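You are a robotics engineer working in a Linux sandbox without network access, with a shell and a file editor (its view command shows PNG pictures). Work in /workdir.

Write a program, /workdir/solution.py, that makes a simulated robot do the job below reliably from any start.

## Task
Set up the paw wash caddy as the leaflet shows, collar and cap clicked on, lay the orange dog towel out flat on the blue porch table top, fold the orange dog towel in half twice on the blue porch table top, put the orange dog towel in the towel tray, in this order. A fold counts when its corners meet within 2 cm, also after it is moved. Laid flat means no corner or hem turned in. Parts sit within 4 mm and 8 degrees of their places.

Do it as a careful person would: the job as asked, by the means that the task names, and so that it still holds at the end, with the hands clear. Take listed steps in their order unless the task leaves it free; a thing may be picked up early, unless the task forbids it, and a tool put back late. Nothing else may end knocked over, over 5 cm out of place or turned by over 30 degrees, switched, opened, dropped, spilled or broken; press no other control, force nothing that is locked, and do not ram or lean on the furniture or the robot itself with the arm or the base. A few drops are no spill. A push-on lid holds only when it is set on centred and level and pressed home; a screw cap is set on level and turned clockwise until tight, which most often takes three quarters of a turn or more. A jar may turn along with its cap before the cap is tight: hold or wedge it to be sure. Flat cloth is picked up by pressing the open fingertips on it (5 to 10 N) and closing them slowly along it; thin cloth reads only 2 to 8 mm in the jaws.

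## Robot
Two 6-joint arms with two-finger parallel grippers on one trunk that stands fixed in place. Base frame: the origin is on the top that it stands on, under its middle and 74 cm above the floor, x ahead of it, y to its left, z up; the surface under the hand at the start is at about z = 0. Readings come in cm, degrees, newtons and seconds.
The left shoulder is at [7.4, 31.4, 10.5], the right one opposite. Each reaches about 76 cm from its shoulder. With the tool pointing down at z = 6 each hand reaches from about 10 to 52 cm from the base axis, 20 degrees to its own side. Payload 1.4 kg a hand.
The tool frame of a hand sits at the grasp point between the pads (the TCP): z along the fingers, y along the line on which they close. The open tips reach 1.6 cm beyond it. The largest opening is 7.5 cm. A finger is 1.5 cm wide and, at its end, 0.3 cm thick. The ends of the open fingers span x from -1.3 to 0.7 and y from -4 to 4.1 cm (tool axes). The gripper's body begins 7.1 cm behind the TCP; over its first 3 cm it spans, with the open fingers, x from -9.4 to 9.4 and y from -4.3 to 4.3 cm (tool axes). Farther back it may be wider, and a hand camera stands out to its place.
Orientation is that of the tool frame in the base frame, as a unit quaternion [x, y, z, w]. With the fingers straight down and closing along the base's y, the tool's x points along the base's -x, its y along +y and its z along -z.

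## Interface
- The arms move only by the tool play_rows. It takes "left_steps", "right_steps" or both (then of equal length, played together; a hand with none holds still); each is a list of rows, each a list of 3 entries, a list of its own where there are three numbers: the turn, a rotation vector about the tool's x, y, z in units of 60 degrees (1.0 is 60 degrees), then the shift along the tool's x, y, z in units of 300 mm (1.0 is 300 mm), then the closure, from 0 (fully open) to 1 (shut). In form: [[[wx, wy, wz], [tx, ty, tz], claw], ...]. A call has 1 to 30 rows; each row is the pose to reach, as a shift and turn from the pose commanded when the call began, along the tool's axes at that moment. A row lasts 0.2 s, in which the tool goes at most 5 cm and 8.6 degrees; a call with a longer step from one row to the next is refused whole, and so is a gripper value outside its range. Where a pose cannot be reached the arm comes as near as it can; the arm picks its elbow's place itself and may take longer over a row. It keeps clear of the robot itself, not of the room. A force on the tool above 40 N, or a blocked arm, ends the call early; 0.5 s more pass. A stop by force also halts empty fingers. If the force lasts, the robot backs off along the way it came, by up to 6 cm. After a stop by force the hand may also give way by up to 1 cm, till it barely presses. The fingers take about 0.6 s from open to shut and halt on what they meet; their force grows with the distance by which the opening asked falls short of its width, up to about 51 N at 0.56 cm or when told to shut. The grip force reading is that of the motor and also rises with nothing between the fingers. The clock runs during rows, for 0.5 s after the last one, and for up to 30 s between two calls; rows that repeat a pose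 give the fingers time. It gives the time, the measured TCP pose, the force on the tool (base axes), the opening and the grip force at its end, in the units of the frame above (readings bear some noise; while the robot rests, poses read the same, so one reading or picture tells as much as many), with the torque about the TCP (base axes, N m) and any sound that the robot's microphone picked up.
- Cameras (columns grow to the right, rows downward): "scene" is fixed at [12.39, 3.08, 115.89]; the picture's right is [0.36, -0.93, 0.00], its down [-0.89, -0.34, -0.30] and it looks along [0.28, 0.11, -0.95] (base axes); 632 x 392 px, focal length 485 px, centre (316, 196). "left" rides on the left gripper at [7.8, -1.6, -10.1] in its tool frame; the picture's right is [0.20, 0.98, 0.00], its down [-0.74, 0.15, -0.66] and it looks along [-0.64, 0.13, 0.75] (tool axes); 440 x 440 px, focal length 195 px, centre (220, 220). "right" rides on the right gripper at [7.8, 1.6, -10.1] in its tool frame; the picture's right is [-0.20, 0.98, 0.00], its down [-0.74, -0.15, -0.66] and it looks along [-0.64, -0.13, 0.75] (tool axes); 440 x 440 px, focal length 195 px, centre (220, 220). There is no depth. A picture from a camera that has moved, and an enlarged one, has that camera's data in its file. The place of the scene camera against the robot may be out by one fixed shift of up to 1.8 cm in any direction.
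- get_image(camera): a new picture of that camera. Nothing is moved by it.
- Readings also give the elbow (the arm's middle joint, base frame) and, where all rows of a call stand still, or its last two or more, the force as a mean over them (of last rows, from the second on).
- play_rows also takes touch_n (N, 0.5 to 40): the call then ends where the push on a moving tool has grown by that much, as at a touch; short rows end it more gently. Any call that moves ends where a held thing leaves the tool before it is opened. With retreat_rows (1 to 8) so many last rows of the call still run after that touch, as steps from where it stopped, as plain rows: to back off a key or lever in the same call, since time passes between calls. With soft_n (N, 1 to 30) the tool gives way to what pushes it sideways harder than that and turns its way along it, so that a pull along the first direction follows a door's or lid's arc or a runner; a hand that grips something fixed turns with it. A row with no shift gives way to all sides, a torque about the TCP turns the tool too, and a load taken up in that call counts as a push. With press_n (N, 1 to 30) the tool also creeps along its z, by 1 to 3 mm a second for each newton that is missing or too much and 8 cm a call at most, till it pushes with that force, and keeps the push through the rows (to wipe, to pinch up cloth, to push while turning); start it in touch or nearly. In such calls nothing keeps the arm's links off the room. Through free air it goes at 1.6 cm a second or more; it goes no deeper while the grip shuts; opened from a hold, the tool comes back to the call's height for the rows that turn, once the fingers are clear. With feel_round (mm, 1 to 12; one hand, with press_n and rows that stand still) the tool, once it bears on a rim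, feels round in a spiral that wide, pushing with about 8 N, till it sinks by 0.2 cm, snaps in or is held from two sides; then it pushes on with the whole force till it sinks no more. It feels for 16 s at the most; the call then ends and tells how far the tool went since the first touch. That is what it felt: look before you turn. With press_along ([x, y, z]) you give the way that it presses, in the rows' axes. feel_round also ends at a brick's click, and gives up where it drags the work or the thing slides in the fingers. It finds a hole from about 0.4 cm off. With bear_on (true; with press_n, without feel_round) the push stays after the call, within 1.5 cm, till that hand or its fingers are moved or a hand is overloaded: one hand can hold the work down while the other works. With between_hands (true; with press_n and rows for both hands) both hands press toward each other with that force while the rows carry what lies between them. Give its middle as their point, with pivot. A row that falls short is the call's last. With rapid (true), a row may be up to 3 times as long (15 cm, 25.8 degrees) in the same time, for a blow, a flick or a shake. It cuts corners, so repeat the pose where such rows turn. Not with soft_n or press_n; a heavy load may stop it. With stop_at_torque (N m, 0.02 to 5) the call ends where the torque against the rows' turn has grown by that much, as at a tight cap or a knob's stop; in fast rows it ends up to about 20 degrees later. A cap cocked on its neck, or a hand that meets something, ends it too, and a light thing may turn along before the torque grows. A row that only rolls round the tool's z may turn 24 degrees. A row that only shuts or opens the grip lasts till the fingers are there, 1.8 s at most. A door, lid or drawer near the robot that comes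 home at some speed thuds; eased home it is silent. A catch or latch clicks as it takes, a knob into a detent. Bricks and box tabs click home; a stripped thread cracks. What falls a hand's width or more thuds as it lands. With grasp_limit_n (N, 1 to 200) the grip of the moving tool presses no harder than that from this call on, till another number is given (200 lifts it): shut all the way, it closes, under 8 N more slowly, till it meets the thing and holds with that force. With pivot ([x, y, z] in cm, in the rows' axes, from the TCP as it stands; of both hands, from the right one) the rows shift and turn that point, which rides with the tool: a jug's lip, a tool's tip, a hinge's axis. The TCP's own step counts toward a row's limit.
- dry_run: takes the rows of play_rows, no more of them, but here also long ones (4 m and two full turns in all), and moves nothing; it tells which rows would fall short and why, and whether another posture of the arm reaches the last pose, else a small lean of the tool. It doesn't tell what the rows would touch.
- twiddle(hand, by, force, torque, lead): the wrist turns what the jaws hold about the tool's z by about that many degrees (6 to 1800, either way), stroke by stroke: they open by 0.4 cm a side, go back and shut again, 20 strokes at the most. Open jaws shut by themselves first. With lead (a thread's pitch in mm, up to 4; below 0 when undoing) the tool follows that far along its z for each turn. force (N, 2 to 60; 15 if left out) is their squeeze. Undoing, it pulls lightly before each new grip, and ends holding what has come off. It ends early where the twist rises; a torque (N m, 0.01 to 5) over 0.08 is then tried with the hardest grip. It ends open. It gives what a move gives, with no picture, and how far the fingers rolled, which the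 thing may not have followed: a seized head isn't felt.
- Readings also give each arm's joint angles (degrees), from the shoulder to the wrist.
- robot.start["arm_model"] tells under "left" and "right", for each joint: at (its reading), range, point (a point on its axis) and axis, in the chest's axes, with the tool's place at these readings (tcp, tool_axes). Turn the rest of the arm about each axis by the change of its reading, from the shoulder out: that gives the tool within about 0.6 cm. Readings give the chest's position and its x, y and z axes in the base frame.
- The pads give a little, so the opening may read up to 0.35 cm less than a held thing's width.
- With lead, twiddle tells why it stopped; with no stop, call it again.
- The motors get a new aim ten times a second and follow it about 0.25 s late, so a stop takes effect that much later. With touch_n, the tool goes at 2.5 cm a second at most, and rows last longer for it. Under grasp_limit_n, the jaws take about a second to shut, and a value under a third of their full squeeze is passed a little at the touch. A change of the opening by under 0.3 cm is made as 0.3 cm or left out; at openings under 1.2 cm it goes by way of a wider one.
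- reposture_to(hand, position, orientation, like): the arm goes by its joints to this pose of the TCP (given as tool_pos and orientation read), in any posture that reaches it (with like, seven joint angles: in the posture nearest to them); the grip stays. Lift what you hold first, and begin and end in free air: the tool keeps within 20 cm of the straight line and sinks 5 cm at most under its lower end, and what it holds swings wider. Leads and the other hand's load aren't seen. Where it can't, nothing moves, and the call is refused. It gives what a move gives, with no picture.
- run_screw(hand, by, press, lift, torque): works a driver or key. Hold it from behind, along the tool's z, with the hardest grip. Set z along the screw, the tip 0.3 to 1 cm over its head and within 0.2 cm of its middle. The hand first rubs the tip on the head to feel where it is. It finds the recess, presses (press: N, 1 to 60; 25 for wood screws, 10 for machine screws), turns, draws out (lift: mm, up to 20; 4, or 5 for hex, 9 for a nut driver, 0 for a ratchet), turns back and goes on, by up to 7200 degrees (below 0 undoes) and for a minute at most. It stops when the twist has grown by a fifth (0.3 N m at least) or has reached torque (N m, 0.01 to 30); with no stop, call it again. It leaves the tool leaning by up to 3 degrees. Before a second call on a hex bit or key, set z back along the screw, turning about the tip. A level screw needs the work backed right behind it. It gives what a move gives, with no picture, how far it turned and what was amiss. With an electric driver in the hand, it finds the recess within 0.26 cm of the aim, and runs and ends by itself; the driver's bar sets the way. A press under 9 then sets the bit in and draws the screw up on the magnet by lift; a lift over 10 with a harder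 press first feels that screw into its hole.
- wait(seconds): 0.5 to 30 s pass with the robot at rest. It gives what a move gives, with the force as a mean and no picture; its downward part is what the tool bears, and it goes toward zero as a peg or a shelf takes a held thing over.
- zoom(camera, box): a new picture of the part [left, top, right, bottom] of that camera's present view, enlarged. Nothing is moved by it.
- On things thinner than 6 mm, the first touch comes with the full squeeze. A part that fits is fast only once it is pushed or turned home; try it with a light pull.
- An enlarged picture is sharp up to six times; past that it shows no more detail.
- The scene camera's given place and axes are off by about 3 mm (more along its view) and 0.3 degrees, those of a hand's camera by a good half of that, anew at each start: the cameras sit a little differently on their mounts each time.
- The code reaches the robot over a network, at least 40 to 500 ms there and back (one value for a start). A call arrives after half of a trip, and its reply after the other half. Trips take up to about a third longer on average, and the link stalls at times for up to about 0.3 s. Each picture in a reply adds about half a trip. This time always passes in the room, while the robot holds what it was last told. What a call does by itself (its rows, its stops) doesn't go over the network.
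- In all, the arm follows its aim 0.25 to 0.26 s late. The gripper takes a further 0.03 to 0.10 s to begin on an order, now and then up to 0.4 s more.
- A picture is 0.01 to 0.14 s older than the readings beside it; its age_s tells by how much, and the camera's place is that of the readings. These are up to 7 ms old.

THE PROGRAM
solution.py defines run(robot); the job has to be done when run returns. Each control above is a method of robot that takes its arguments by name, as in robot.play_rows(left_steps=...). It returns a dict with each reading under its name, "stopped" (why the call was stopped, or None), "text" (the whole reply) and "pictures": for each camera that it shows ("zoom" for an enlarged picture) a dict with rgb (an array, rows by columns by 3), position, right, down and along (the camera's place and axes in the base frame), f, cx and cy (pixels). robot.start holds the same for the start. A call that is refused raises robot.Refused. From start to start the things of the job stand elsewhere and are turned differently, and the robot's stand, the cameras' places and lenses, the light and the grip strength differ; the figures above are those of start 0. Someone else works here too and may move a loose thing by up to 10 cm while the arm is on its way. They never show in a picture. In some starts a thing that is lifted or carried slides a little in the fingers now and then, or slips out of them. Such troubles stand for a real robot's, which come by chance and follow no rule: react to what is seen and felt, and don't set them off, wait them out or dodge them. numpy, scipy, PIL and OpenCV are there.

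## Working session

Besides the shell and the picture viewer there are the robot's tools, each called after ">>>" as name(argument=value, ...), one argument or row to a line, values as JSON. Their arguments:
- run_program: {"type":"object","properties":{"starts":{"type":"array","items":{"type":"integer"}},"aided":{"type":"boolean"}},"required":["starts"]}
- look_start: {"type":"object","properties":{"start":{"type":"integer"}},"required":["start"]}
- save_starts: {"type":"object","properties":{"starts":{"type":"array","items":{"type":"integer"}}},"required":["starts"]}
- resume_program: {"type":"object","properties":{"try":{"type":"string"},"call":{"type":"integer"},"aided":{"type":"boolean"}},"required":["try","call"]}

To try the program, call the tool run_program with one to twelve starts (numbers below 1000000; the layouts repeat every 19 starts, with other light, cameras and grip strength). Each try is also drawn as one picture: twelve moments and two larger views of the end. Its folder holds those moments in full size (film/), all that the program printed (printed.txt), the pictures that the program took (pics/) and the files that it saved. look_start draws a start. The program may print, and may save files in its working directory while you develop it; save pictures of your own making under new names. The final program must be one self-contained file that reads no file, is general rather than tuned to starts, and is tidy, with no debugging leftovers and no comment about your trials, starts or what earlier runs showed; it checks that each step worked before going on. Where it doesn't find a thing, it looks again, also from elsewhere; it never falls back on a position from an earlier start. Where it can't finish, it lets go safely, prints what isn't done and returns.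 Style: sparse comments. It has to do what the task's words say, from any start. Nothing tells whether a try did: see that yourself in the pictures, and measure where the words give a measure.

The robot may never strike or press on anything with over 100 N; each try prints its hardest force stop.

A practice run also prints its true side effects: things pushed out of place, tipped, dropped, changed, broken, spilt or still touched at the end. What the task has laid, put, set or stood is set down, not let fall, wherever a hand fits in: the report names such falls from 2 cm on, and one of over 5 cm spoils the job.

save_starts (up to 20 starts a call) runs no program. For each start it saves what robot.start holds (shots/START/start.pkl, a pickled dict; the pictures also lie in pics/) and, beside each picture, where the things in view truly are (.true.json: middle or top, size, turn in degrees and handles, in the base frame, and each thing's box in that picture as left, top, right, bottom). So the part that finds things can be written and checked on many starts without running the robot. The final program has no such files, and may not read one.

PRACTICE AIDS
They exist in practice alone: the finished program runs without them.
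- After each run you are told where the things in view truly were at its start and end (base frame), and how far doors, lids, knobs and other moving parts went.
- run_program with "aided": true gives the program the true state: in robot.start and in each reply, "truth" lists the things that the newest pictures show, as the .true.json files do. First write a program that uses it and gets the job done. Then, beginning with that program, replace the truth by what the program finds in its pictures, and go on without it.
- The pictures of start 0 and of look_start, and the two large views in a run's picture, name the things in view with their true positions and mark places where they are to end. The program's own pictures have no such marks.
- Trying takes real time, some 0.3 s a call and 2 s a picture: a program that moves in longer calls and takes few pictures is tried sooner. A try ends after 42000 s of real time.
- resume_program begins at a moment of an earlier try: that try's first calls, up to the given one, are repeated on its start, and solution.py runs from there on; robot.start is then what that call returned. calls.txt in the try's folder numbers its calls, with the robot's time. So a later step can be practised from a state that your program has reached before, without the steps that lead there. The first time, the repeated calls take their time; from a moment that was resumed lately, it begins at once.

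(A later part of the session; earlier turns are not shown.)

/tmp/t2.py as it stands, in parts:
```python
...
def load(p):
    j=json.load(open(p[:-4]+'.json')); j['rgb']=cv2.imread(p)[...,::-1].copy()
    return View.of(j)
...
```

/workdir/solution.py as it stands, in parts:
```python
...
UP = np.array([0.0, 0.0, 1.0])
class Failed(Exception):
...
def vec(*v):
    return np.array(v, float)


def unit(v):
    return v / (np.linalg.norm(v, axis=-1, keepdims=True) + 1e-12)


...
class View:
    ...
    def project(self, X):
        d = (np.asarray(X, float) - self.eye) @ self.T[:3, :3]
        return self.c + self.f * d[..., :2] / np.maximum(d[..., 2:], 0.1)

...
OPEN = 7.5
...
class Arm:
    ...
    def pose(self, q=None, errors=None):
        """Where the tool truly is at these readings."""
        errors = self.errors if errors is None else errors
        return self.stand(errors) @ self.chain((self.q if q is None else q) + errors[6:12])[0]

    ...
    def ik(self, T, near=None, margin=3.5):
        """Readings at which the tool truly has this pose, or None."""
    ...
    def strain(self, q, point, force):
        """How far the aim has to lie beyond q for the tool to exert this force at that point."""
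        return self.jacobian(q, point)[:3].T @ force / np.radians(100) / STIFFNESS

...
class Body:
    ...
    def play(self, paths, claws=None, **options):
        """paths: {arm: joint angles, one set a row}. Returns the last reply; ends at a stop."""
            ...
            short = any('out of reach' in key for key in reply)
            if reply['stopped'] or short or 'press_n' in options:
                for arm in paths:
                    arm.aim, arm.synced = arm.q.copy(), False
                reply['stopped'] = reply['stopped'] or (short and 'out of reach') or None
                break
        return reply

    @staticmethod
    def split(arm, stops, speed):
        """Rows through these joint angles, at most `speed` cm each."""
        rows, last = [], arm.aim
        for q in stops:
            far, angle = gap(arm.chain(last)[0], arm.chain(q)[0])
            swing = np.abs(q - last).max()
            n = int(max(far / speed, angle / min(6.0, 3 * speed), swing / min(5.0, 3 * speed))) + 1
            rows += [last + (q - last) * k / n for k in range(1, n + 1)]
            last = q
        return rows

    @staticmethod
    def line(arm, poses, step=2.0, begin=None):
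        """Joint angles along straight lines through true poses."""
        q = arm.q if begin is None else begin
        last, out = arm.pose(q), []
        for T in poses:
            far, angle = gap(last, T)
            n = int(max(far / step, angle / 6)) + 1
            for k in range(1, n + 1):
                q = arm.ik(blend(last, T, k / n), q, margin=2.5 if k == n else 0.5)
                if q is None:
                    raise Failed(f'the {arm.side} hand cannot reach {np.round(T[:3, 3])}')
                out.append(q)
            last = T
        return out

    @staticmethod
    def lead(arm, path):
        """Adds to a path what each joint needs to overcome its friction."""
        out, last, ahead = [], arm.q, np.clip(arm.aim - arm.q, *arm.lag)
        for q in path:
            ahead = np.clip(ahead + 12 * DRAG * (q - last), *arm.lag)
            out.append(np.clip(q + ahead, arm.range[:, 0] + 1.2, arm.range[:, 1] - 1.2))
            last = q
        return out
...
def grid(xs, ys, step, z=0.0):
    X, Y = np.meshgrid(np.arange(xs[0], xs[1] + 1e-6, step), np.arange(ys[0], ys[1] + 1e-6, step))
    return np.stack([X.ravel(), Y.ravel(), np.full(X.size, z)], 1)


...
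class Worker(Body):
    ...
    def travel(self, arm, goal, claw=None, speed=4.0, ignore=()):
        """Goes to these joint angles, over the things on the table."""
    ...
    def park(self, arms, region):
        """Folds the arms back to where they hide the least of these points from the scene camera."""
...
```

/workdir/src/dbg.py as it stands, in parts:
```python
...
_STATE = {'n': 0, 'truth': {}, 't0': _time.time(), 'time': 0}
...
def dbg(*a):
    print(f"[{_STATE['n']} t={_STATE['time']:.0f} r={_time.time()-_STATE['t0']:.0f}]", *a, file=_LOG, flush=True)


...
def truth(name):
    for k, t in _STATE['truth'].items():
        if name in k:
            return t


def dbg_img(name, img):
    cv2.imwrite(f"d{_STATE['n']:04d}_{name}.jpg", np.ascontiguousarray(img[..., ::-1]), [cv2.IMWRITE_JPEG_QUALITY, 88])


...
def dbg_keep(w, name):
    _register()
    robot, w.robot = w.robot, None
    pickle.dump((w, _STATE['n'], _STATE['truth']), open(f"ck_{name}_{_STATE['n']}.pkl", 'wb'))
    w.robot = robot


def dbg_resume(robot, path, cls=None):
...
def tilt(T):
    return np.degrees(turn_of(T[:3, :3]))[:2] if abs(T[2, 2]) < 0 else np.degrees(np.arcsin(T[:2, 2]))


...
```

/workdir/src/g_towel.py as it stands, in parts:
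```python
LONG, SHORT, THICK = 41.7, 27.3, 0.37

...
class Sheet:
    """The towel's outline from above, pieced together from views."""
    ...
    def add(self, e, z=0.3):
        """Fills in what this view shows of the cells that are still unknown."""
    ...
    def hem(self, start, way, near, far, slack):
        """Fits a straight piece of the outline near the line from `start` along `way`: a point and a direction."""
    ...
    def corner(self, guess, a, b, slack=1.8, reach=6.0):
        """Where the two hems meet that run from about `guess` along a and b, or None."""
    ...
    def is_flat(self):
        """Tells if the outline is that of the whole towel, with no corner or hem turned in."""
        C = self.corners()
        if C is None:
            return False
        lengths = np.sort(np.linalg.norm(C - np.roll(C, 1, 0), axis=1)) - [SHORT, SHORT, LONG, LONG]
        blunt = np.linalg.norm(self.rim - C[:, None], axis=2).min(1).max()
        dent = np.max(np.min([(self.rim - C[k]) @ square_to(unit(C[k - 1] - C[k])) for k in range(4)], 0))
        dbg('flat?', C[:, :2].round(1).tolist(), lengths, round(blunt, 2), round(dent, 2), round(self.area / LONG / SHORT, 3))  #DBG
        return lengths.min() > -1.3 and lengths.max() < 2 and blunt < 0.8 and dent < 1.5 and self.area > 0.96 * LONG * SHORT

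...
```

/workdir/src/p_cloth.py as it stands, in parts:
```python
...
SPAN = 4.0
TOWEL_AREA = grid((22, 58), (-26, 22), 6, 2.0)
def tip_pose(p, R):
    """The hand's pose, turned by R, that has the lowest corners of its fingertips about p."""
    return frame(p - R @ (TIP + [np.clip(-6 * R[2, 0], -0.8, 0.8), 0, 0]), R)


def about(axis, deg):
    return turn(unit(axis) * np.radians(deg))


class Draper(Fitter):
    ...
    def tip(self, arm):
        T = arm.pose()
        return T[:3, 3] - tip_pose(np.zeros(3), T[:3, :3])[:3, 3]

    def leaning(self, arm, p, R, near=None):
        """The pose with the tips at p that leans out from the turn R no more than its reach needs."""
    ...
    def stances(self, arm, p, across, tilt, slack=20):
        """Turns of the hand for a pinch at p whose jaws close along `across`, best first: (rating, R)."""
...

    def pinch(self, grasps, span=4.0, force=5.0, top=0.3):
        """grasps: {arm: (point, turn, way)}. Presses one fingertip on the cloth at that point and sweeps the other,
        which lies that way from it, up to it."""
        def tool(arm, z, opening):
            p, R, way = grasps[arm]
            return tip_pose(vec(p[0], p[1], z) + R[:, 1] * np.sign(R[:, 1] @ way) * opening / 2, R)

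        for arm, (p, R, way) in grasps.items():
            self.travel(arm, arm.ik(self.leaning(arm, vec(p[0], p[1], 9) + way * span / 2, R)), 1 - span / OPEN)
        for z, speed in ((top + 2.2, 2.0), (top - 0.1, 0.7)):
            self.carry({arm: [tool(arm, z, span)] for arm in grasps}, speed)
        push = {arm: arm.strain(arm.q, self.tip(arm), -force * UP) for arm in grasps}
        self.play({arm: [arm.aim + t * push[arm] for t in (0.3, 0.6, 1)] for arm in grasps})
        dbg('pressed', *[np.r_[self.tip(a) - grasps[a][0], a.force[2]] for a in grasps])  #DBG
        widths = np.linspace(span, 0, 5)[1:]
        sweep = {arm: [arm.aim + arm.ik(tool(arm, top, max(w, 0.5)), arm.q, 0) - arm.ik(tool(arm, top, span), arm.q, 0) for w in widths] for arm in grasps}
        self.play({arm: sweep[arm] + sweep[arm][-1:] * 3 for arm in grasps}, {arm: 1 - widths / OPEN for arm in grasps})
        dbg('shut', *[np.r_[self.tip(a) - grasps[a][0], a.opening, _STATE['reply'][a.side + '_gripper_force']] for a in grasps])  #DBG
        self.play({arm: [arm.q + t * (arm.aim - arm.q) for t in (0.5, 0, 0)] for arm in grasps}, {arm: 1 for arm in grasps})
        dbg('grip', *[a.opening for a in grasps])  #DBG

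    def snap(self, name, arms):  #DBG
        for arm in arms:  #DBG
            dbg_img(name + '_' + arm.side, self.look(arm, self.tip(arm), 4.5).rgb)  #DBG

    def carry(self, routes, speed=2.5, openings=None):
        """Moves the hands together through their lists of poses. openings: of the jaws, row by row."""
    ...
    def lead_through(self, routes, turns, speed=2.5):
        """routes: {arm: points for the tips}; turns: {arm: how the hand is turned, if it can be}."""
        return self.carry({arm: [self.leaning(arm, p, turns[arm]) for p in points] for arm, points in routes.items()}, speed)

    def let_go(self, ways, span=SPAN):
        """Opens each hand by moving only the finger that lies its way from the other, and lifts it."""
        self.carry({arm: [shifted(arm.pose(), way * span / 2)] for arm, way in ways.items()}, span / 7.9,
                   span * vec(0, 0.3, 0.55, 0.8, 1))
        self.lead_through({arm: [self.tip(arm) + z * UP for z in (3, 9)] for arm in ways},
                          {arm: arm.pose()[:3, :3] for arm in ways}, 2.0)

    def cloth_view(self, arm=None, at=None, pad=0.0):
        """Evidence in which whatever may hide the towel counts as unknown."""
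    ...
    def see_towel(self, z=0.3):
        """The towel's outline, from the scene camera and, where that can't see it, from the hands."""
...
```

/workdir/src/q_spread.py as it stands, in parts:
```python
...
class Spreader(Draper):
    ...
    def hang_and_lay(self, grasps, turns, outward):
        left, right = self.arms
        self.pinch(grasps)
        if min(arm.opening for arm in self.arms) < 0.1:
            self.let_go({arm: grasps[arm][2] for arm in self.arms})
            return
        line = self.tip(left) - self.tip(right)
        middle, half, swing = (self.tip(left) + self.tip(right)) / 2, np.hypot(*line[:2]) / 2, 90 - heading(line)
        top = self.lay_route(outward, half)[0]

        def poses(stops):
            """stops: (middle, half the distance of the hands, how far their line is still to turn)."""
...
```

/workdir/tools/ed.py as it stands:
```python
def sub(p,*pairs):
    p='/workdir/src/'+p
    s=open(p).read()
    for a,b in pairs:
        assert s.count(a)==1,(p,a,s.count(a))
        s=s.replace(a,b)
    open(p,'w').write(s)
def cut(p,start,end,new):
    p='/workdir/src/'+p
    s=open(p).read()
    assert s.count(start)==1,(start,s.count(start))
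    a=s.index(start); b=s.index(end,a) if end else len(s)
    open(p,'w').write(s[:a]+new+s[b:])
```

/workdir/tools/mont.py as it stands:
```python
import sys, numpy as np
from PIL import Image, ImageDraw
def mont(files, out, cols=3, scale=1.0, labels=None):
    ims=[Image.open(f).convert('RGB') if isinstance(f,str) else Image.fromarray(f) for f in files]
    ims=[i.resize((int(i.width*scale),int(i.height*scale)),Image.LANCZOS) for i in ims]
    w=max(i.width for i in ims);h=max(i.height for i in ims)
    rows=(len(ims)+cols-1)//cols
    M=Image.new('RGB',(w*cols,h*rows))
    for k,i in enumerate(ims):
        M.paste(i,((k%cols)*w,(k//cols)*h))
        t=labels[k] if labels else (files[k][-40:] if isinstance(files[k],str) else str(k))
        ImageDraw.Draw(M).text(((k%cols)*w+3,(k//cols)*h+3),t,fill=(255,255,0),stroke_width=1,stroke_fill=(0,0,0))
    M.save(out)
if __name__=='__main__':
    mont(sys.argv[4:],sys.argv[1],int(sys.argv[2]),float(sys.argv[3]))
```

```bash
cd /workdir; ls runs | tail -20; ls runs/026_start2 | head -50; cat /tmp/exp.py; cat tools/l.sh tools/show.sh tools/build.py tools/ed.py
```

```text
017_start2
018_start2
019_start2
020_start2
021_start2
022_start2
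023_start2
024_start2
025_start2
026_start2
027_start20
027_start24
027_start29
027_start33
028_start20
028_start24
028_start29
028_start33
029_start2
030_start2
calls.txt
ck_half_389.pkl
ck_quarter_407.pkl
d0375_shut_left.jpg
d0376_shut_right.jpg
d0378_towel_up.jpg
d0380_up_left.jpg
d0381_up_right.jpg
d0383_down_left.jpg
d0384_down_right.jpg
d0389_towel_half.jpg
d0396_shut_left.jpg
d0398_towel_drag.jpg
d0400_towel_up.jpg
d0402_down_left.jpg
d0405_off_left.jpg
d0407_towel_quarter.jpg
film
film.png
log.txt
pics
printed.txt
solution.py
def run(robot):
    w=dbg_resume(robot,'017_start2/ck_both_296.pkl',Spreader)
    w.fence_tray()
    w.choose_place()
    w.spread(); dbg_keep(w,'flat')
#!/bin/bash
# usage: l.sh run [pattern-to-drop]  -> compact log
cd /workdir; grep -v -E "${2:-travel|sight }" runs/$1/log.txt | sed -E 's/  +/ /g; s/\[ /[/g; s/ \]/]/g; s/([0-9]\.[0-9][0-9])[0-9]+/\1/g; s/ t=[0-9]+ r=[0-9]+//' | cut -c1-180
#!/bin/bash
# usage: show.sh cols scale [glob] [run]
cd /workdir; R=${4:-$(ls -d runs/* | tail -1)}; echo $R; grep -v -E "travel|sight " $R/log.txt | sed 's/  */ /g; s/\[ /[/g; s/ \]/]/g' | cut -c1-200; rm -f v/a.png; python3 tools/mont.py v/a.png $1 $2 $R/d*${3}*.jpg
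import sys,glob,os
os.chdir('/workdir')
final='final' in sys.argv
extra=[a for a in sys.argv[1:] if a.endswith('.py')]
files=sorted(glob.glob('src/[a-z]_*.py'))
if not final: files.insert(1,'src/dbg.py')
out=[]
for f in files+extra:
    t=open(f).read().strip('\n')
    if final: t='\n'.join(l for l in t.split('\n') if '#DBG' not in l)
    out.append(t)
src='\n\n\n'.join(out)+'\n'
compile(src,'solution.py','exec')
open('solution.py' if 'lib' not in sys.argv else 'tools/sol.py','w').write(src.replace("open('log.txt', 'w')","sys.stdout").replace('import pickle, os','import sys, pickle, os') if 'lib' in sys.argv else src)
print(len(src.split('\n')),'lines')
def sub(p,*pairs):
    p='/workdir/src/'+p
    s=open(p).read()
    for a,b in pairs:
        assert s.count(a)==1,(p,a,s.count(a))
        s=s.replace(a,b)
    open(p,'w').write(s)
def cut(p,start,end,new):
    p='/workdir/src/'+p
    s=open(p).read()
    assert s.count(start)==1,(start,s.count(start))
    a=s.index(start); b=s.index(end,a) if end else len(s)
    open(p,'w').write(s[:a]+new+s[b:])
```

```bash
cd /workdir; sed -n '/^def run/,$p' runs/026_start2/solution.py | head -120; grep -n "^def \|^class " runs/026_start2/solution.py | tail -20; tools/l.sh 026_start2; tools/l.sh 030_start2 | tail -50
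```

```text
def run(robot):
    w=dbg_resume(robot,'023_start2/ck_flat_367.pkl',Draper)
    fold1(w); fold2(w)
820:def tones(rgb, blur=0.8):
826:def fit_part(view, part, T, spread, mask, slack=0.6, squash=0.0):
864:def tints(rgb, blur=0.7):
869:def table_tone(view, blockers):
880:def ramp(v, lo, hi):
884:def colour_maps(rgb, table, names=None):
901:def silhouette(view, part, T, grow=0.0):
907:class Evidence:
954:def rate_all(evidence, part, R, spots):
961:def grid(xs, ys, step, z=0.0):
966:def search_standing(evidence, part, spots):
980:def carve(evidence, colour, xs, ys, top):
995:class Worker(Body):
1208:class Fitter(Worker):
1522:def tip_pose(p, R):
1527:def about(axis, deg):
1531:class Draper(Fitter):
1617:def fold1(w):
1640:def fold2(w):
1658:def run(robot):
[372] pressed [-2.35 0.25 0.19 13.7] [-2.33 -0.16 0.16 12.3]
[373] shut [-1.04 0.31 0.21 0.4 17.1] [-0.09 -0.02 0.46 0.25 54.9]
[378] towel up [[24.2, 17.2, 13.0], [42.0, 18.4, 0.3], [42.6, -23.2, 0.3], [24.1, -22.1, 13.7]] open 0.75 top 14.0 sides [39.31 21.9 41.6 22.87]
[389] towel half [[40.4, 17.7, 1.1], [41.8, 18.4, 0.3], [42.5, -23.3, 0.3], [41.3, -22.3, 1.4]] open 0.54 top 2.2 sides [40.01 1.76 41.71 1.91]
[393] pressed [-0.28 2.41 0.44 13.2]
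[394] shut [-0.28 1.02 0.4 0.65 13.8]
[398] towel drag [[39.3, 28.2, 3.7], [40.1, 29.2, 2.7], [41.8, -12.0, 0.3], [40.5, -11.0, 1.4]] open 0.51 top 4.2 sides [39.29 1.62 41.3 1.97]
[400] towel up [[40.1, 0.5, 11.3], [39.2, 3.6, 10.2], [41.8, -12.0, 0.3], [40.5, -11.1, 1.4]] open 0.29 top 12.3 sides [15.26 3.41 18.66 1.93]
[407] towel quarter [[40.7, -11.4, 1.8], [42.6, -9.7, 1.8], [41.5, -12.1, 0.3], [40.4, -11.2, 1.0]] open 0.28 top 4.8 sides [0.88 2.55 3.04 1.58]
[299] edge 20.25 [22.75 -1.11 0.]
[302] towel [[42.2, -6.6, 0.4], [51.3, -1.4, 0.3], [44.8, -5.9, 2.0], [25.8, -17.2, 1.2]] open 0.27 top 6.5
[302] pair 3.9 0 [26.5 -17. 0.] [50.05 3.4 0.] 31.15 toward
[307] pressed [1.45 1.36 1.16 6.3] [-1.72 -1.41 0.46 8.7]
[308] shut [0.82 0.59 1.14 0.99 23.9] [-0.58 -0.47 0.43 0.68 26.1]
[309] grip 0.74 0.68
[311] stretch 13.3 13.2 -1.9 1.5 0.65 0.5
[312] stretch 15.0 14.7 -0.9 0.5 0.65 0.5
[313] stretch 16.5 16.2 -1.3 0.9 0.65 0.5
[314] stretch 18.0 17.3 -1.7 3.0 0.65 0.5
[315] stretch 19.1 17.9 -3.1 2.7 0.65 0.5
[322] towel [[44.0, 8.5, 0.4], [29.8, 17.2, 3.2], [38.1, -5.6, 0.3], [24.3, -20.7, 0.3]] open 0.53 top 3.6
[322] pair 6.4 0.9 [22.3 21.1 0.] [24.55 -20.3 0.] 41.46 toward
[327] pressed [-0.31 2.2 0.51 12.2] [0. -2.15 0.25 8.9]
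[328] shut [-0.39 0.81 0.49 0.9 32.6] [-0.15 -1.45 0.24 0.4 54.6]
[329] grip 0.9 0.4
[331] stretch 18.6 18.1 -1.0 1.2 0.87 0.37
[332] stretch 19.9 18.8 -2.0 3.5 0.87 0.37
[339] towel [[45.5, 7.8, 0.6], [27.0, 25.5, 1.1], [43.2, -1.8, 0.3], [22.0, -18.8, 0.3]] open 0.6 top 3.2
[339] pair 5.3 0.0 [27.4 26.2 0.] [19.3 -13.1 0.] 40.12 toward
[344] pressed [-0.04 2.04 0.59 11.5] [-0.59 -2.17 0.45 12.5]
[345] shut [-0.37 0.65 0.57 0.84 29.8] [-0.33 -0.93 0.38 0.5 55.2]
[346] grip 0.4 0.5
[348] stretch 19.0 18.9 -0.1 1.4 0.4 0.5
[349] stretch 20.7 20.3 -1.1 1.7 0.4 0.5
[350] stretch 22.1 21.2 -2.1 2.7 0.4 0.5
[357] towel [[43.1, 8.2, 0.8], [21.9, 25.0, 0.3], [45.6, -3.8, 0.3], [26.3, -23.2, 0.3]] open 0.62 top 2.7
[357] pair 5.4 0.6 [45.85 -3.5 0.] [22.3 25.45 0.] 37.31 outward
[362] pressed [-1.56 1.69 0.32 11.2] [1.03 -1.53 0.35 10.2]
[363] shut [-0.9 0.58 0.29 0.47 29.6] [0.53 -0.83 0.37 0.4 55.]
[364] grip 0.43 0.4
[366] stretch 16.8 16.5 -4.3 2.3 0.43 0.4
[367] stretch 18.3 17.2 -6.0 6.6 0.43 0.4
[374] towel [[28.9, 21.3, 0.3], [54.6, 14.0, 0.3], [49.0, -21.9, 0.3], [21.8, -19.4, 0.3]] open 0.94 top 2.6
[374] flat? [[29.1, 21.8], [55.3, 15.0], [49.5, -21.7], [22.0, -19.0]] [-0.23 0.32 -4.56 -0.26] 0.44 3.12 0.95
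[374] pair 7.1 1.2 [29.2 21.7 0.] [22.15 -18.95 0.] 41.25 toward
[379] pressed [0.17 2.11 0.25 10.8] [-0.43 -2.09 0.27 10.1]
[380] shut [-0.28 0.77 0.28 0.31 22.5] [-0.31 -0.92 0.25 0.34 55.3]
[381] grip 0.28 0.34
[383] stretch 18.4 17.2 -2.9 3.3 0.28 0.28
[390] towel [[22.2, 19.3, 0.4], [48.7, 20.6, 0.3], [50.1, -21.1, 0.3], [22.5, -20.9, 0.3]] open 0.99 top 1.2
[390] flat? [[22.4, 19.8], [49.4, 21.3], [50.5, -20.8], [22.9, -20.5]] [-0.34 0.32 -1.4 0.38] 0.26 0.65 1.0
[390] pair 8.2 0.6 [50.5 -20.6 0.] [49.3 20.95 0.] 41.56 outward
[395] pressed [-0.01 1.99 0.37 8.1] [0.03 -1.98 0.38 7.2]
[396] shut [0.08 0.61 0.36 0.4 29.4] [-0.09 -0.94 0.36 0. 42.6]
[397] grip 0.4 0.0
[402] towel [[23.9, 20.2, 0.4], [50.0, 20.3, 0.3], [50.4, -20.2, 0.3], [23.6, -21.5, 0.3]] open 0.98 top 1.3
[402] flat? [[24.2, 20.6], [50.6, 21.0], [50.9, -20.1], [23.8, -21.0]] [-0.88 -0.17 -0.65 -0.09] 0.34 1.15 0.99
```

```bash
cd /workdir; cat shots/2/pics/000_scene.true.json 2>/dev/null | python3 -c "
import json,sys
d=json.load(sys.stdin)
for t in (d if isinstance(d,list) else d.get('things',d)):
    if 'towel' in t['name']: print(json.dumps(t))
"; ls shots/2 shots/2/pics; python3 tools/mont.py v/a.png 3 0.8 runs/026_start2/d*.jpg
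```

```text
{"name": "orange dog towel", "centre": [39.3, -4.0, 2.3], "corners": [[25.8, -17.2, 1.2], [51.3, -1.4, 0.3], [49.6, 2.4, 1.2], [32.7, 2.9, 0.6]], "top_z": 6.5, "own_corners": [[42.2, -6.6, 0.4], [51.3, -1.4, 0.3], [44.8, -5.9, 2.0], [25.8, -17.2, 1.2]], "lies_open": 0.27, "box": [340, 148, 421, 237]}
{"name": "towel tray", "centre": [40.0, -35.0, 1.5], "size": [20.0, 28.0, 3.0], "yaw": -90.0, "tilt": 0, "foot_top_z": [0.0, 3.0], "box": [443, 137, 520, 237]}
shots/2:
pics
start.pkl

shots/2/pics:
000_left.json
000_left.png
000_left.true.json
000_right.json
000_right.png
000_right.true.json
000_scene.json
000_scene.png
000_scene.true.json
```

```bash
cd /workdir; sed -n '1615,1662p' runs/026_start2/solution.py
```

```text
def fold1(w):
    L,R=w.arms
    c=dbg_corners()
    near={L:c[0],R:c[3]}
    u=unit(c[1]+c[2]-c[0]-c[3]); v=np.cross(UP,u)
    g={}
    for a in w.arms:
        p=near[a]+2.4*u-a.out*2.2*v
        g[a]=(p,w.stances(a,p-2*u,-u,6.5)[0][1],-u)
    w.pinch(g)
    half=np.linalg.norm(g[L][0]-g[R][0])/2
    turns={a:g[a][1] for a in w.arms}
    mid=(g[L][0]+g[R][0])/2
    w.lead_through({a:[mid+a.out*(half+0.3)*v+d*u+z*UP for d,z in ((0,3),(-1,16),(-1,13))] for a in w.arms},turns,2); dbg_towel(w,'up')
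    def route(steps):
        c=dbg_corners(); mid=(c[1]+c[2])/2; v=unit(c[1]-c[2]); u=np.cross(v,UP)
        return {a:[mid+(d-2.5)*u+a.out*(half+0.4)*v+z*UP for d,z in steps] for a in w.arms}
    w.lead_through(route(((-11,9.5),(-6,8))),turns,2); w.snap('up',w.arms)
    turns={a:about(v,18)@turns[a] for a in w.arms}
    w.lead_through(route(((-1,3),(0,1.2))),turns,1.5); w.snap('down',w.arms)
    w.play({a:[a.aim]*2 for a in w.arms},{a:1-2/OPEN for a in w.arms})
    w.lead_through({a:[w.tip(a)+3.5*UP+0.8*u,w.tip(a)+9*UP] for a in w.arms},turns,1.2)
    w.park(w.arms,AREA); dbg_towel(w,'half'); dbg_keep(w,'half')
def fold2(w):
    a=w.left
    c=dbg_corners(); v=unit(c[0]+c[1]-c[2]-c[3]); u=np.cross(v,UP)
    p=(c[0]+c[1])/2-6.3*u-2.8*v
    R=w.stances(a,p+2*v,v,11)[0][1]
    w.pinch({a:(p,R,v)},4.5,5,0.5)
    level=about(u,11)@R
    w.lead_through({a:[p+2*UP+2*v,p+2*UP+12*v-1*u]},{a:level},1.5); dbg_towel(w,'drag')
    p=p+12*v-u
    def route(steps):
        c=dbg_corners(); v=unit(p-(c[2]+c[3])/2+6.3*u); e=(c[2]+c[3])/2-6.3*np.cross(v,UP)+2.9*v
        return {a:[p+(e-p)*t+z*UP for t,z in steps]}
    w.lead_through(route(((0.04,4),(0.2,10),(0.5,14),(0.78,10))),{a:level},2); dbg_towel(w,'up')
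    turns={a:about(u,10)@level}
    w.lead_through(route(((0.96,4),(1,2))),turns,1.5); w.snap('down',[a])
    w.play({a:[a.aim]*2},{a:1-2.8/OPEN})
    w.lead_through({a:[w.tip(a)+3.5*UP-0.8*v,w.tip(a)+9*UP]},turns,1.2); w.snap('off',[a])
    w.park([a],AREA); dbg_towel(w,'quarter'); dbg_keep(w,'quarter')
def run(robot):
    w=dbg_resume(robot,'023_start2/ck_flat_367.pkl',Draper)
    fold1(w); fold2(w)
```

View /workdir/v/a.png

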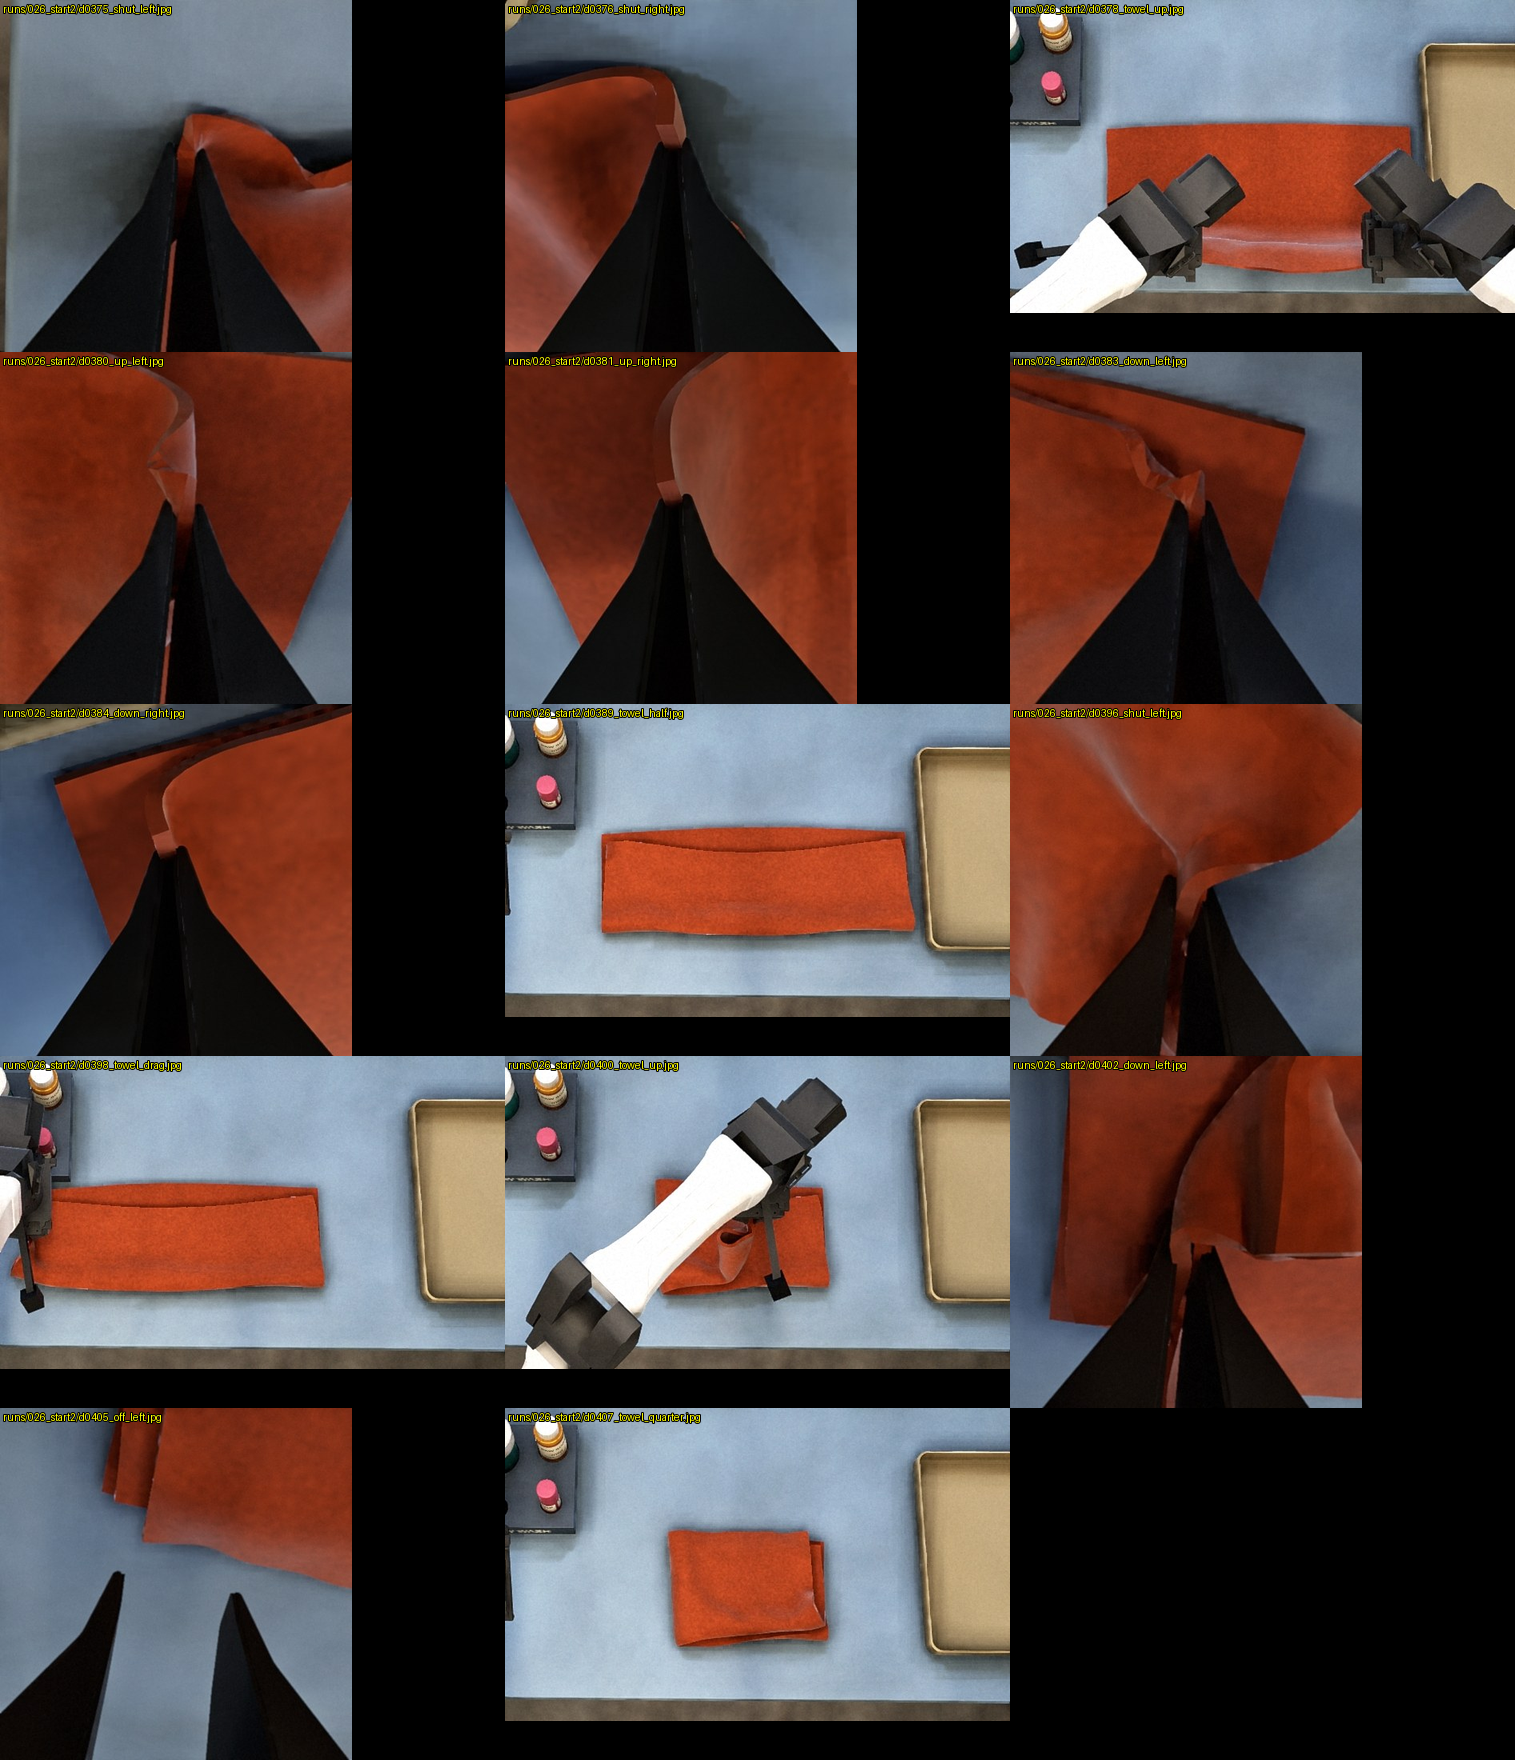

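```bash
cd /workdir; head -5 runs/030_start2/calls.txt; tail -3 runs/030_start2/calls.txt; ls -la runs/030_start2/*.pkl | head -3; tail -3 runs/030_start2/log.txt | cut -c1-100; grep -n "^39[01]" runs/030_start2/calls.txt | cut -c1-150; nproc
```

```text
1 0.8 s reposture_to
2 1.8 s reposture_to
3 5.2 s play_rows
4 7.9 s play_rows
5 8.1 s get_image
400 636.7 s play_rows
401 640.2 s play_rows
402 640.4 s zoom
-rw-r--r-- 1 agent agent 1932471 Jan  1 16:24 runs/030_start2/ck_flat_402.pkl
-rw-r--r-- 1 agent agent 1932471 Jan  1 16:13 runs/030_start2/ck_spread_302.pkl
-rw-r--r-- 1 agent agent 1932471 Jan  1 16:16 runs/030_start2/ck_spread_322.pkl
[400 t=637 r=1052] travel right [ 21.44 -48.39  22.  ] height None room 5.9 2.0
[402 t=640 r=1055] towel [[23.9, 20.2, 0.4], [50.0, 20.3, 0.3], [50.4, -20.2, 0.3], [23.6, -21.5, 0.
[402 t=640 r=1055] flat? [[24.2, 20.6], [50.6, 21.0], [50.9, -20.1], [23.8, -21.0]] [-0.88 -0.17 -0.
390:390 615.2 s zoom
391:391 618.7 s play_rows
2
```

```bash
cd /workdir; cat >> src/dbg.py <<'EOF'


def dbg_auto(robot, cls):
    import glob
    best = []
    for f in glob.glob('/workdir/runs/*/ck_*.pkl'):
        n = f[:-4].split('_')[-1]
        try:
            times = dict(l.split()[:2] for l in open(os.path.dirname(f) + '/calls.txt') if l[0].isdigit())
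            best.append((round(abs(float(times[n]) - robot.start['time']), 1), -os.path.getmtime(f), f))
        except Exception:
            pass
    d, _, f = min(best)
    w = dbg_resume(robot, f[len('/workdir/runs/'):], cls)
    dbg('resumed', f[len('/workdir/runs/'):], d)
    return w


def dbg_state(w, name, pic=True):
    if pic:
        dbg_img('towel_' + name, w.look(None, grid((20, 54), (-46, 38), 6, 2.0) if name.startswith('tray') else grid((20, 46), (-24, 36), 6, 2.0), 0).rgb)
    t = truth('dog towel')
    if t:
        c = np.array(t['own_corners'])
        c = c[np.lexsort((c[:, 2],))] if name.startswith(('quarter', 'tray')) else c
        dbg('TOWEL', name, c.tolist(), 'top', t['top_z'])
EOF
python3 - <<'EOF'
import sys; sys.path.insert(0,'tools')
from ed import *
sub('g_towel.py',("LONG, SHORT, THICK = 41.7, 27.3, 0.37","LONG, SHORT, THICK = 41.4, 27.3, 0.37"),
("lengths.min() > -1.3","lengths.min() > -1.7"))
cut('p_cloth.py',"    def pinch(self, grasps","    def snap(",'''    @staticmethod
    def finger_pose(grasp, z, opening):
        """grasp: (point, turn, way). One fingertip is over that point and the other lies that way from it."""
        p, R, way = grasp
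        return tip_pose(vec(p[0], p[1], z) + R[:, 1] * np.sign(R[:, 1] @ way) * opening / 2, R)

    def hover(self, grasps, span, z):
        for arm, (p, R, way) in grasps.items():
            self.travel(arm, arm.ik(self.leaning(arm, vec(p[0], p[1], 9) + way * span / 2, R)), 1 - span / OPEN)
        self.carry({arm: [self.finger_pose(grasp, z, span)] for arm, grasp in grasps.items()}, 2.0)

    def pinch(self, grasps, span=SPAN, force=5.0, top=0.3):
        """Presses one fingertip of each hand on the cloth and sweeps the other up to it. Gives the points pressed."""
        self.carry({arm: [self.finger_pose(grasp, top - 0.1, span)] for arm, grasp in grasps.items()}, 0.7)
        push = {arm: arm.strain(arm.q, self.tip(arm), -force * UP) for arm in grasps}
        self.play({arm: [arm.aim + t * push[arm] for t in (0.3, 0.6, 1)] for arm in grasps})
        pressed = {arm: self.tip(arm) - R[:, 1] * np.sign(R[:, 1] @ way) * span / 2 for arm, (_, R, way) in grasps.items()}
        dbg('pressed', *[np.r_[pressed[a] - grasps[a][0], a.force[2]] for a in grasps])  #DBG
        widths, sweep = np.linspace(span, 0, 5)[1:], {}
        for arm, grasp in grasps.items():
            q = [arm.ik(self.finger_pose(grasp, top, max(w, 0.5)), arm.q, 0) for w in [span, *widths]]
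            sweep[arm] = [arm.aim + q[k] - q[0] for k in (1, 2, 3, 4, 4, 4, 4)]
        self.play(sweep, {arm: 1 - widths / OPEN for arm in grasps})
        dbg('shut', *[np.r_[self.tip(a) - grasps[a][0], a.opening, _STATE['reply'][a.side + '_gripper_force']] for a in grasps])  #DBG
        self.play({arm: [arm.q + t * (arm.aim - arm.q) for t in (0.5, 0, 0)] for arm in grasps}, {arm: 1 for arm in grasps})
        dbg('grip', *[a.opening for a in grasps])  #DBG
        return pressed

''')
sub('q_spread.py',("        self.pinch(grasps)\n","        self.hover(grasps, SPAN, 2.5)\n        self.pinch(grasps)\n"))
EOF
cat > src/r_fold.py <<'EOF'
class Folder(Spreader):
    """Folds the flat towel: the near hem onto the far one, then the left end onto the right one."""

    def sight_corner(self, arm, guess, a, b, z, slack=1.8):
        """The corner whose hems run along a and b, as this hand's camera has it; the guess if it doesn't show."""
        sheet = Sheet(guess[0] + vec(-10, 10), guess[1] + vec(-10, 10))
        sheet.red = ((sheet.X - guess) @ a > 0) & ((sheet.X - guess) @ b > 0)
        e = self.cloth_view(arm, guess + 2 * (a + b), 4 + slack)
        seen = sheet.add(e, z).corner(guess, a, b, slack)
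        dbg('corner', arm.side, guess[:2], None if seen is None else (seen - guess)[:2], 'tip', self.tip(arm))  #DBG
        dbg_corner(e.view, sheet, seen, z, arm)  #DBG
        return guess if seen is None else seen

    def take_hem(self, corners, inward, along, depth, inset, tilt, span, top):
        """Pinches across a hem beside its corners. Gives each hold as its distances from that hem and the next."""
        def grasps():
            return {arm: (c + depth * inward + inset * along[arm], turns[arm], -inward) for arm, c in corners.items()}

        turns = {}
        for arm, c in corners.items():
            options = self.stances(arm, c + inset * along[arm], -inward, tilt)
            if not options:
                raise Failed(f'the {arm.side} hand cannot reach the hem')
            turns[arm] = options[0][1]
        self.hover(grasps(), span, top + 2)
        corners = {arm: self.sight_corner(arm, c, inward, along[arm], top - 0.1) for arm, c in corners.items()}
        pressed = self.pinch(grasps(), span, 5.0, top)
        return {arm: np.array([inward, along[arm]]) @ (pressed[arm] - corners[arm]) for arm in corners}, turns

    def place_tips(self, goals, turns, speed=1.0):
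        """Brings the tips to these points and makes up for what they fall short."""
        aims = dict(goals)
        for attempt in range(2):
            self.lead_through({arm: [p] for arm, p in aims.items()}, turns, speed)
            off = {arm: goals[arm] - self.tip(arm) for arm in goals}
            dbg('placed', *off.values())  #DBG
            if max(np.linalg.norm(d[:2]) for d in off.values()) < 0.3:
                break
            aims = {arm: aims[arm] + 0.6 * np.clip(off[arm], -1, 1) for arm in goals}

    def fold_across(self, sheet):
        left, right = self.arms
        C = sheet.corners()
        v = unit(C[0] + C[1] - C[2] - C[3])
        u = np.cross(v, UP)
        along = {arm: -arm.out * v for arm in self.arms}
        holds, turns = self.take_hem({left: C[0], right: C[3]}, u, along, P['a1'], P['b1'], P['tilt1'], SPAN, 0.3)
        dbg('holds', *holds.values())  #DBG
        self.snap('shut', self.arms)  #DBG
        half = (np.linalg.norm(C[0] - C[3]) - holds[left][1] - holds[right][1]) / 2 + P['taut']
        middle = (self.tip(left) + self.tip(right)) / 2 * [1, 1, 0]
        top = self.home + vec(0, 0, P['H'])
        self.lead_through({arm: [c + arm.out * half * v for c in (middle + 3 * UP, top)] for arm in self.arms}, turns, 2.0)
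        dbg_state(self, 'up')  #DBG
        far = {arm: top * [1, 1, 0] + P['reach'] * u + arm.out * LONG / 2 * v for arm in self.arms}

        def look(slack):
            for arm in self.arms:
                far[arm] = self.sight_corner(arm, far[arm], -u, along[arm], 0.25, slack)

        def arc(arm, angle, more=0.0):
            """The tips' place on the way round the crease, from 90 degrees over it to 0 on the far hem."""
            a, b = holds[arm]
            radius, t = SHORT / 2 - a + more, np.radians(angle)
            return (far[arm] + (radius * np.cos(t) - SHORT / 2) * u + (b - P['taut']) * along[arm]
                    + (radius * np.sin(t) + 0.8) * UP + P['shift1'] * v)

        self.lead_through({arm: [top + arm.out * half * v + (13 - top[2]) * UP] for arm in self.arms}, turns, 2.0)
        look(4.0)
        self.lead_through({arm: [arc(arm, t, P['more1']) for t in (90, 75, 60, 45)] for arm in self.arms}, turns, 1.5)
        look(1.8)
        turns = {arm: about(v, P['tilt1'] + P['back1']) @ turns[arm] for arm in self.arms}
        self.lead_through({arm: [arc(arm, t, P['over1']) for t in (30, 15)] for arm in self.arms}, turns, 1.5)
        look(1.2)
        self.place_tips({arm: arc(arm, 0, P['over1']) + 0.3 * UP for arm in self.arms}, turns)
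        self.snap('down', self.arms)  #DBG
        self.let_go({arm: u for arm in self.arms})
        self.snap('off', self.arms)  #DBG
        return far

    def fold_along(self, far):
        arm = self.left
        v = unit(far[self.left] - far[self.right])
        u = np.cross(v, UP)
        holds, turns = self.take_hem({arm: far[arm]}, -v, {arm: -u}, P['a2'], P['b2'], P['tilt2'], 4.5, 0.6)
        a, b = holds[arm]
        dbg('holds', *holds.values())  #DBG
        self.snap('shut', [arm])  #DBG
        start = self.tip(arm) * [1, 1, 0]
        slide = P['end2'] - far[self.right][1]
        self.lead_through({arm: [start + 2 * v + 2 * UP, start + slide * v + 3 * UP]}, turns, 2.0)
        dbg_state(self, 'drag')  #DBG
        end = far[self.right] + slide * v

        def arc(angle, more=0.0):
            radius, t = LONG / 2 - a + more, np.radians(angle)
            return end + (LONG / 2 - radius * np.cos(t)) * v - b * u + (radius * np.sin(t) + 1.5) * UP

        self.lead_through({arm: [arc(t, P['more2'] - 2 * (t > 100)) for t in (150, 120, 90, 70, 50)]}, turns, 2.0)
        end = self.sight_corner(arm, end, v, -u, 0.5, 3.0)
        turns = {arm: about(u, P['tilt2'] + P['back2']) @ turns[arm]}
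        self.lead_through({arm: [arc(t, P['over2']) for t in (30, 12)]}, turns, 1.5)
        end = self.sight_corner(arm, end, v, -u, 0.5, 1.5)
        self.place_tips({arm: arc(0, P['over2']) + 0.4 * UP}, turns)
        dbg('lean', tilt(arm.pose()))  #DBG
        self.snap('down', [arm])  #DBG
        self.let_go({arm: -v}, 4.5)
        self.snap('off', [arm])  #DBG
        return end
EOF
cat >> src/dbg.py <<'EOF'


def dbg_corner(view, sheet, seen, z, arm):
    im = np.ascontiguousarray(view.rgb).copy()
    for u in view.project(sheet.rim[sheet.sure][::2] + z * UP):
        cv2.circle(im, (int(u[0]), int(u[1])), 1, (255, 255, 0), -1)
    if seen is not None:
        u = view.project(seen + z * UP)
        cv2.circle(im, (int(u[0]), int(u[1])), 6, (0, 255, 0), 1)
    dbg_img('corner_' + arm.side, im)
EOF
cat > /tmp/exp.py <<'EOF'
P=dict(a1=2.4,b1=2.4,tilt1=6.5,taut=0.4,H=17.5,reach=16,shift1=0,more1=0.3,over1=0.3,back1=10,
       a2=2.8,b2=4.5,tilt2=11,end2=-4,more2=0,over2=0.3,back2=10)
def run(robot):
    w=dbg_auto(robot,Folder)
    s=w.see_towel()
    w.far=w.fold_across(s)
    w.park(w.arms,TOWEL_AREA); dbg_state(w,'half'); dbg_keep(w,'half')
    w.end=w.fold_along(w.far)
    w.park(w.arms,TOWEL_AREA); dbg_state(w,'quarter'); dbg_keep(w,'quarter')
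EOF
python3 tools/build.py /tmp/exp.py; grep -n "^P\b\|[^.a-zA-Z_]P = " solution.py | head -3
```

```text
2209 lines
202:        P = (part.edges if hasattr(part, 'edges') else part.outline)(apply(inv(T), view.eye))[0]
407:        P = apply(self.stand(self.errors), self.chain((self.q if q is None else q) + self.errors[6:12])[1])
960:    P = np.vstack([ring(r + grow, z + grow * np.sign(z - 1), 14)[0] for r, z in zip(part.r[:-1], part.z[:-1])])
```

>>> resume_program(
  try="030_start2",
  call=390,
  aided=true,
)

```text
start 2: the program crashed; ended at 686 s after 52 calls; force stops 0; side effects: pw towel is still touched; picture: runs/031_start2/film.png
truly, at the start (base frame, cm): paw washer middle [25.9, 12.1, 4.1], turned 2.0 degrees; paw soap middle [31.5, 32.7, 5.0], turned 131.0 degrees; paw balm stick middle [37.3, 16.5, 3.8], turned 30.0 degrees; mud brush middle [45.9, 17.1, 3.5], turned 145.0 degrees; bristle liner middle [24.3, 31.6, 4.5], turned 85.0 degrees; splash collar middle [53.5, 45.2, 1.4], turned 125.0 degrees; balm cap middle [40.5, 58.3, 1.1], turned -74.0 degrees; orange dog towel middle [39.3, -4.0, 2.3], its own corners [[42.2, -6.6, 0.4], [51.3, -1.4, 0.3], [44.8, -5.9, 2.0], [25.8, -17.2, 1.2]], 27% lying open; blue porch table top top [57.5, 0.0, 0.0], turned -180.0 degrees; tray top [40.0, -35.0, 0.4], turned -90.0 degrees; towel tray middle [40.0, -35.0, 1.5], turned -90.0 degrees; paw wash caddy middle [50.0, 29.5, 1.5], turned -90.0 degrees
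truly, at the end (base frame, cm): paw washer middle [53.1, 32.8, 4.6], turned 42.0 degrees; paw soap middle [54.1, 25.2, 5.5], turned 119.0 degrees; paw balm stick middle [46.1, 25.2, 4.3], turned 47.0 degrees; mud brush middle [45.4, 33.0, 4.0], turned 167.0 degrees; bristle liner middle [53.0, 32.8, 5.4], turned 48.0 degrees; splash collar middle [53.1, 32.8, 8.9], turned 110.0 degrees; balm cap middle [46.1, 25.2, 7.5], turned -120.0 degrees; orange dog towel middle [32.0, 5.4, 1.4], its own corners [[38.9, -2.1, 4.7], [38.5, -2.0, 3.6], [38.0, -3.2, 0.3], [38.8, -2.6, 0.7]], 26% lying open; blue porch table top top [57.5, 0.0, 0.0], turned -180.0 degrees; tray top [40.0, -35.0, 0.4], turned -90.0 degrees; towel tray middle [40.0, -35.0, 1.5], turned -90.0 degrees; paw wash caddy middle [50.0, 29.5, 1.5], turned -90.0 degrees
Traceback (most recent call last):
  File "solution.py", line 2207, in run
    w.end=w.fold_along(w.far)
          ~~~~~~~~~~~~^^^^^^^
  File "solution.py", line 2195, in fold_along
    self.let_go({arm: -v}, 4.5)
    ~~~~~~~~~~~^^^^^^^^^^^^^^^^
  File "solution.py", line 1936, in let_go
    self.carry({arm: [shifted(arm.pose(), way * span / 2)] for arm, way in ways.items()}, span / 7.9,
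    ~~~~~~~~~~^^^^^^^^^^^^^^^^^^^^^^^^^^^^^^^^^^^^^^^^^^^^^^^^^^^^^^^^^^^^^^^^^^^^^^^^^^^^^^^^^^^^^^^
  File "solution.py", line 1916, in carry
    last[arm] = self.line(arm, [blend(*leg, t)], 99, last[arm])[-1]
                ~~~~~~~~~^^^^^^^^^^^^^^^^^^^^^^^^^^^^^^^^^^^^^^
  File "solution.py", line 510, in line
    raise Failed(f'the {arm.side} hand cannot reach {np.round(T[:3, 3])}')
<run_path>.Failed: the left hand cannot reach [34. -4.  4.]
```

```bash
cd /workdir; tools/l.sh 031_start2; python3 tools/mont.py v/a.png 5 0.6 runs/031_start2/d*.jpg; tail -1 runs/031_start2/log.txt | cut -c1-40
```

```text
[390] resumed 030_start2/ck_spread_390.pkl 0.0
[393] towel [[22.2, 19.3, 0.4], [48.7, 20.6, 0.3], [50.1, -21.1, 0.3], [22.5, -20.9, 0.3]] open 0.99 top 1.2
[397] corner left [22.45 19.76] [-0.1 0.1] tip [22.62 17.39 1.9]
[399] corner right [22.86 -20.48] [-0.18 -0.43] tip [22.89 -18.3 1.94]
[401] pressed [-0.29 0.19 0.42 13.6] [-0.3 -0.02 0.4 13.3]
[402] shut [-0.96 0.33 0.26 0.93 23.8] [-0.73 -0.54 0.35 0.28 12.4]
[403] grip 0.25 0.28
[403] holds [2.12 2.2] [2.1 2.39]
[407] TOWEL up [[21.8, 18.3, 17.5], [37.2, 20.0, 0.3], [39.0, -21.4, 0.3], [22.5, -21.3, 18.4]] top 18.4
[409] corner left [38.37 19.89] [-0.48 0.74] tip [22.44 17.08 12.78]
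[410] corner right [39.13 -21.51] [0.26 -0.06] tip [23.23 -19.29 12.8]
[412] corner left [37.89 20.62] [-0.22 0.03] tip [32.56 18.41 8.86]
[413] corner right [39.39 -21.57] [-0.39 0.08] tip [33.96 -19.37 8.86]
[415] corner left [37.67 20.65] [-0.31 0.05] tip [35.6 18.66 3.75]
[416] corner right [39. -21.49] [-0.25 0.08] tip [36.88 -19.32 3.87]
[417] placed [-0.14 0.11 -0.14] [-0.05 -0.12 -0.24]
[426] TOWEL half [[36.9, 20.3, 1.6], [37.1, 20.0, 0.3], [38.2, -21.3, 0.3], [38.7, -20.9, 1.6]] top 1.9
[429] corner left [37.35 20.7] [0.84 0.09] tip [32.6 20.08 2.07]
[431] pressed [-0.47 0.12 0.84 10.1]
[432] shut [-0.62 0.92 0.49 0.99 15.2]
[433] grip 0.47
[433] holds [2.67 4.97]
[436] TOWEL drag [[36.1, 36.1, 3.4], [35.9, 37.1, 2.8], [37.7, -3.9, 0.3], [38.3, -3.3, 1.6]] top 5.2
[438] corner left [38.18 -4.01] [0.84 0.39] tip [32.68 5.06 15.06]
[440] corner left [39.02 -3.61] None tip [33.78 -1.09 5.38]
[441] placed [0.02 0.06 -0.98]
[441] lean [2.7 5.84]
[441 t=686 r=673] lean [2.7  5.84]
```

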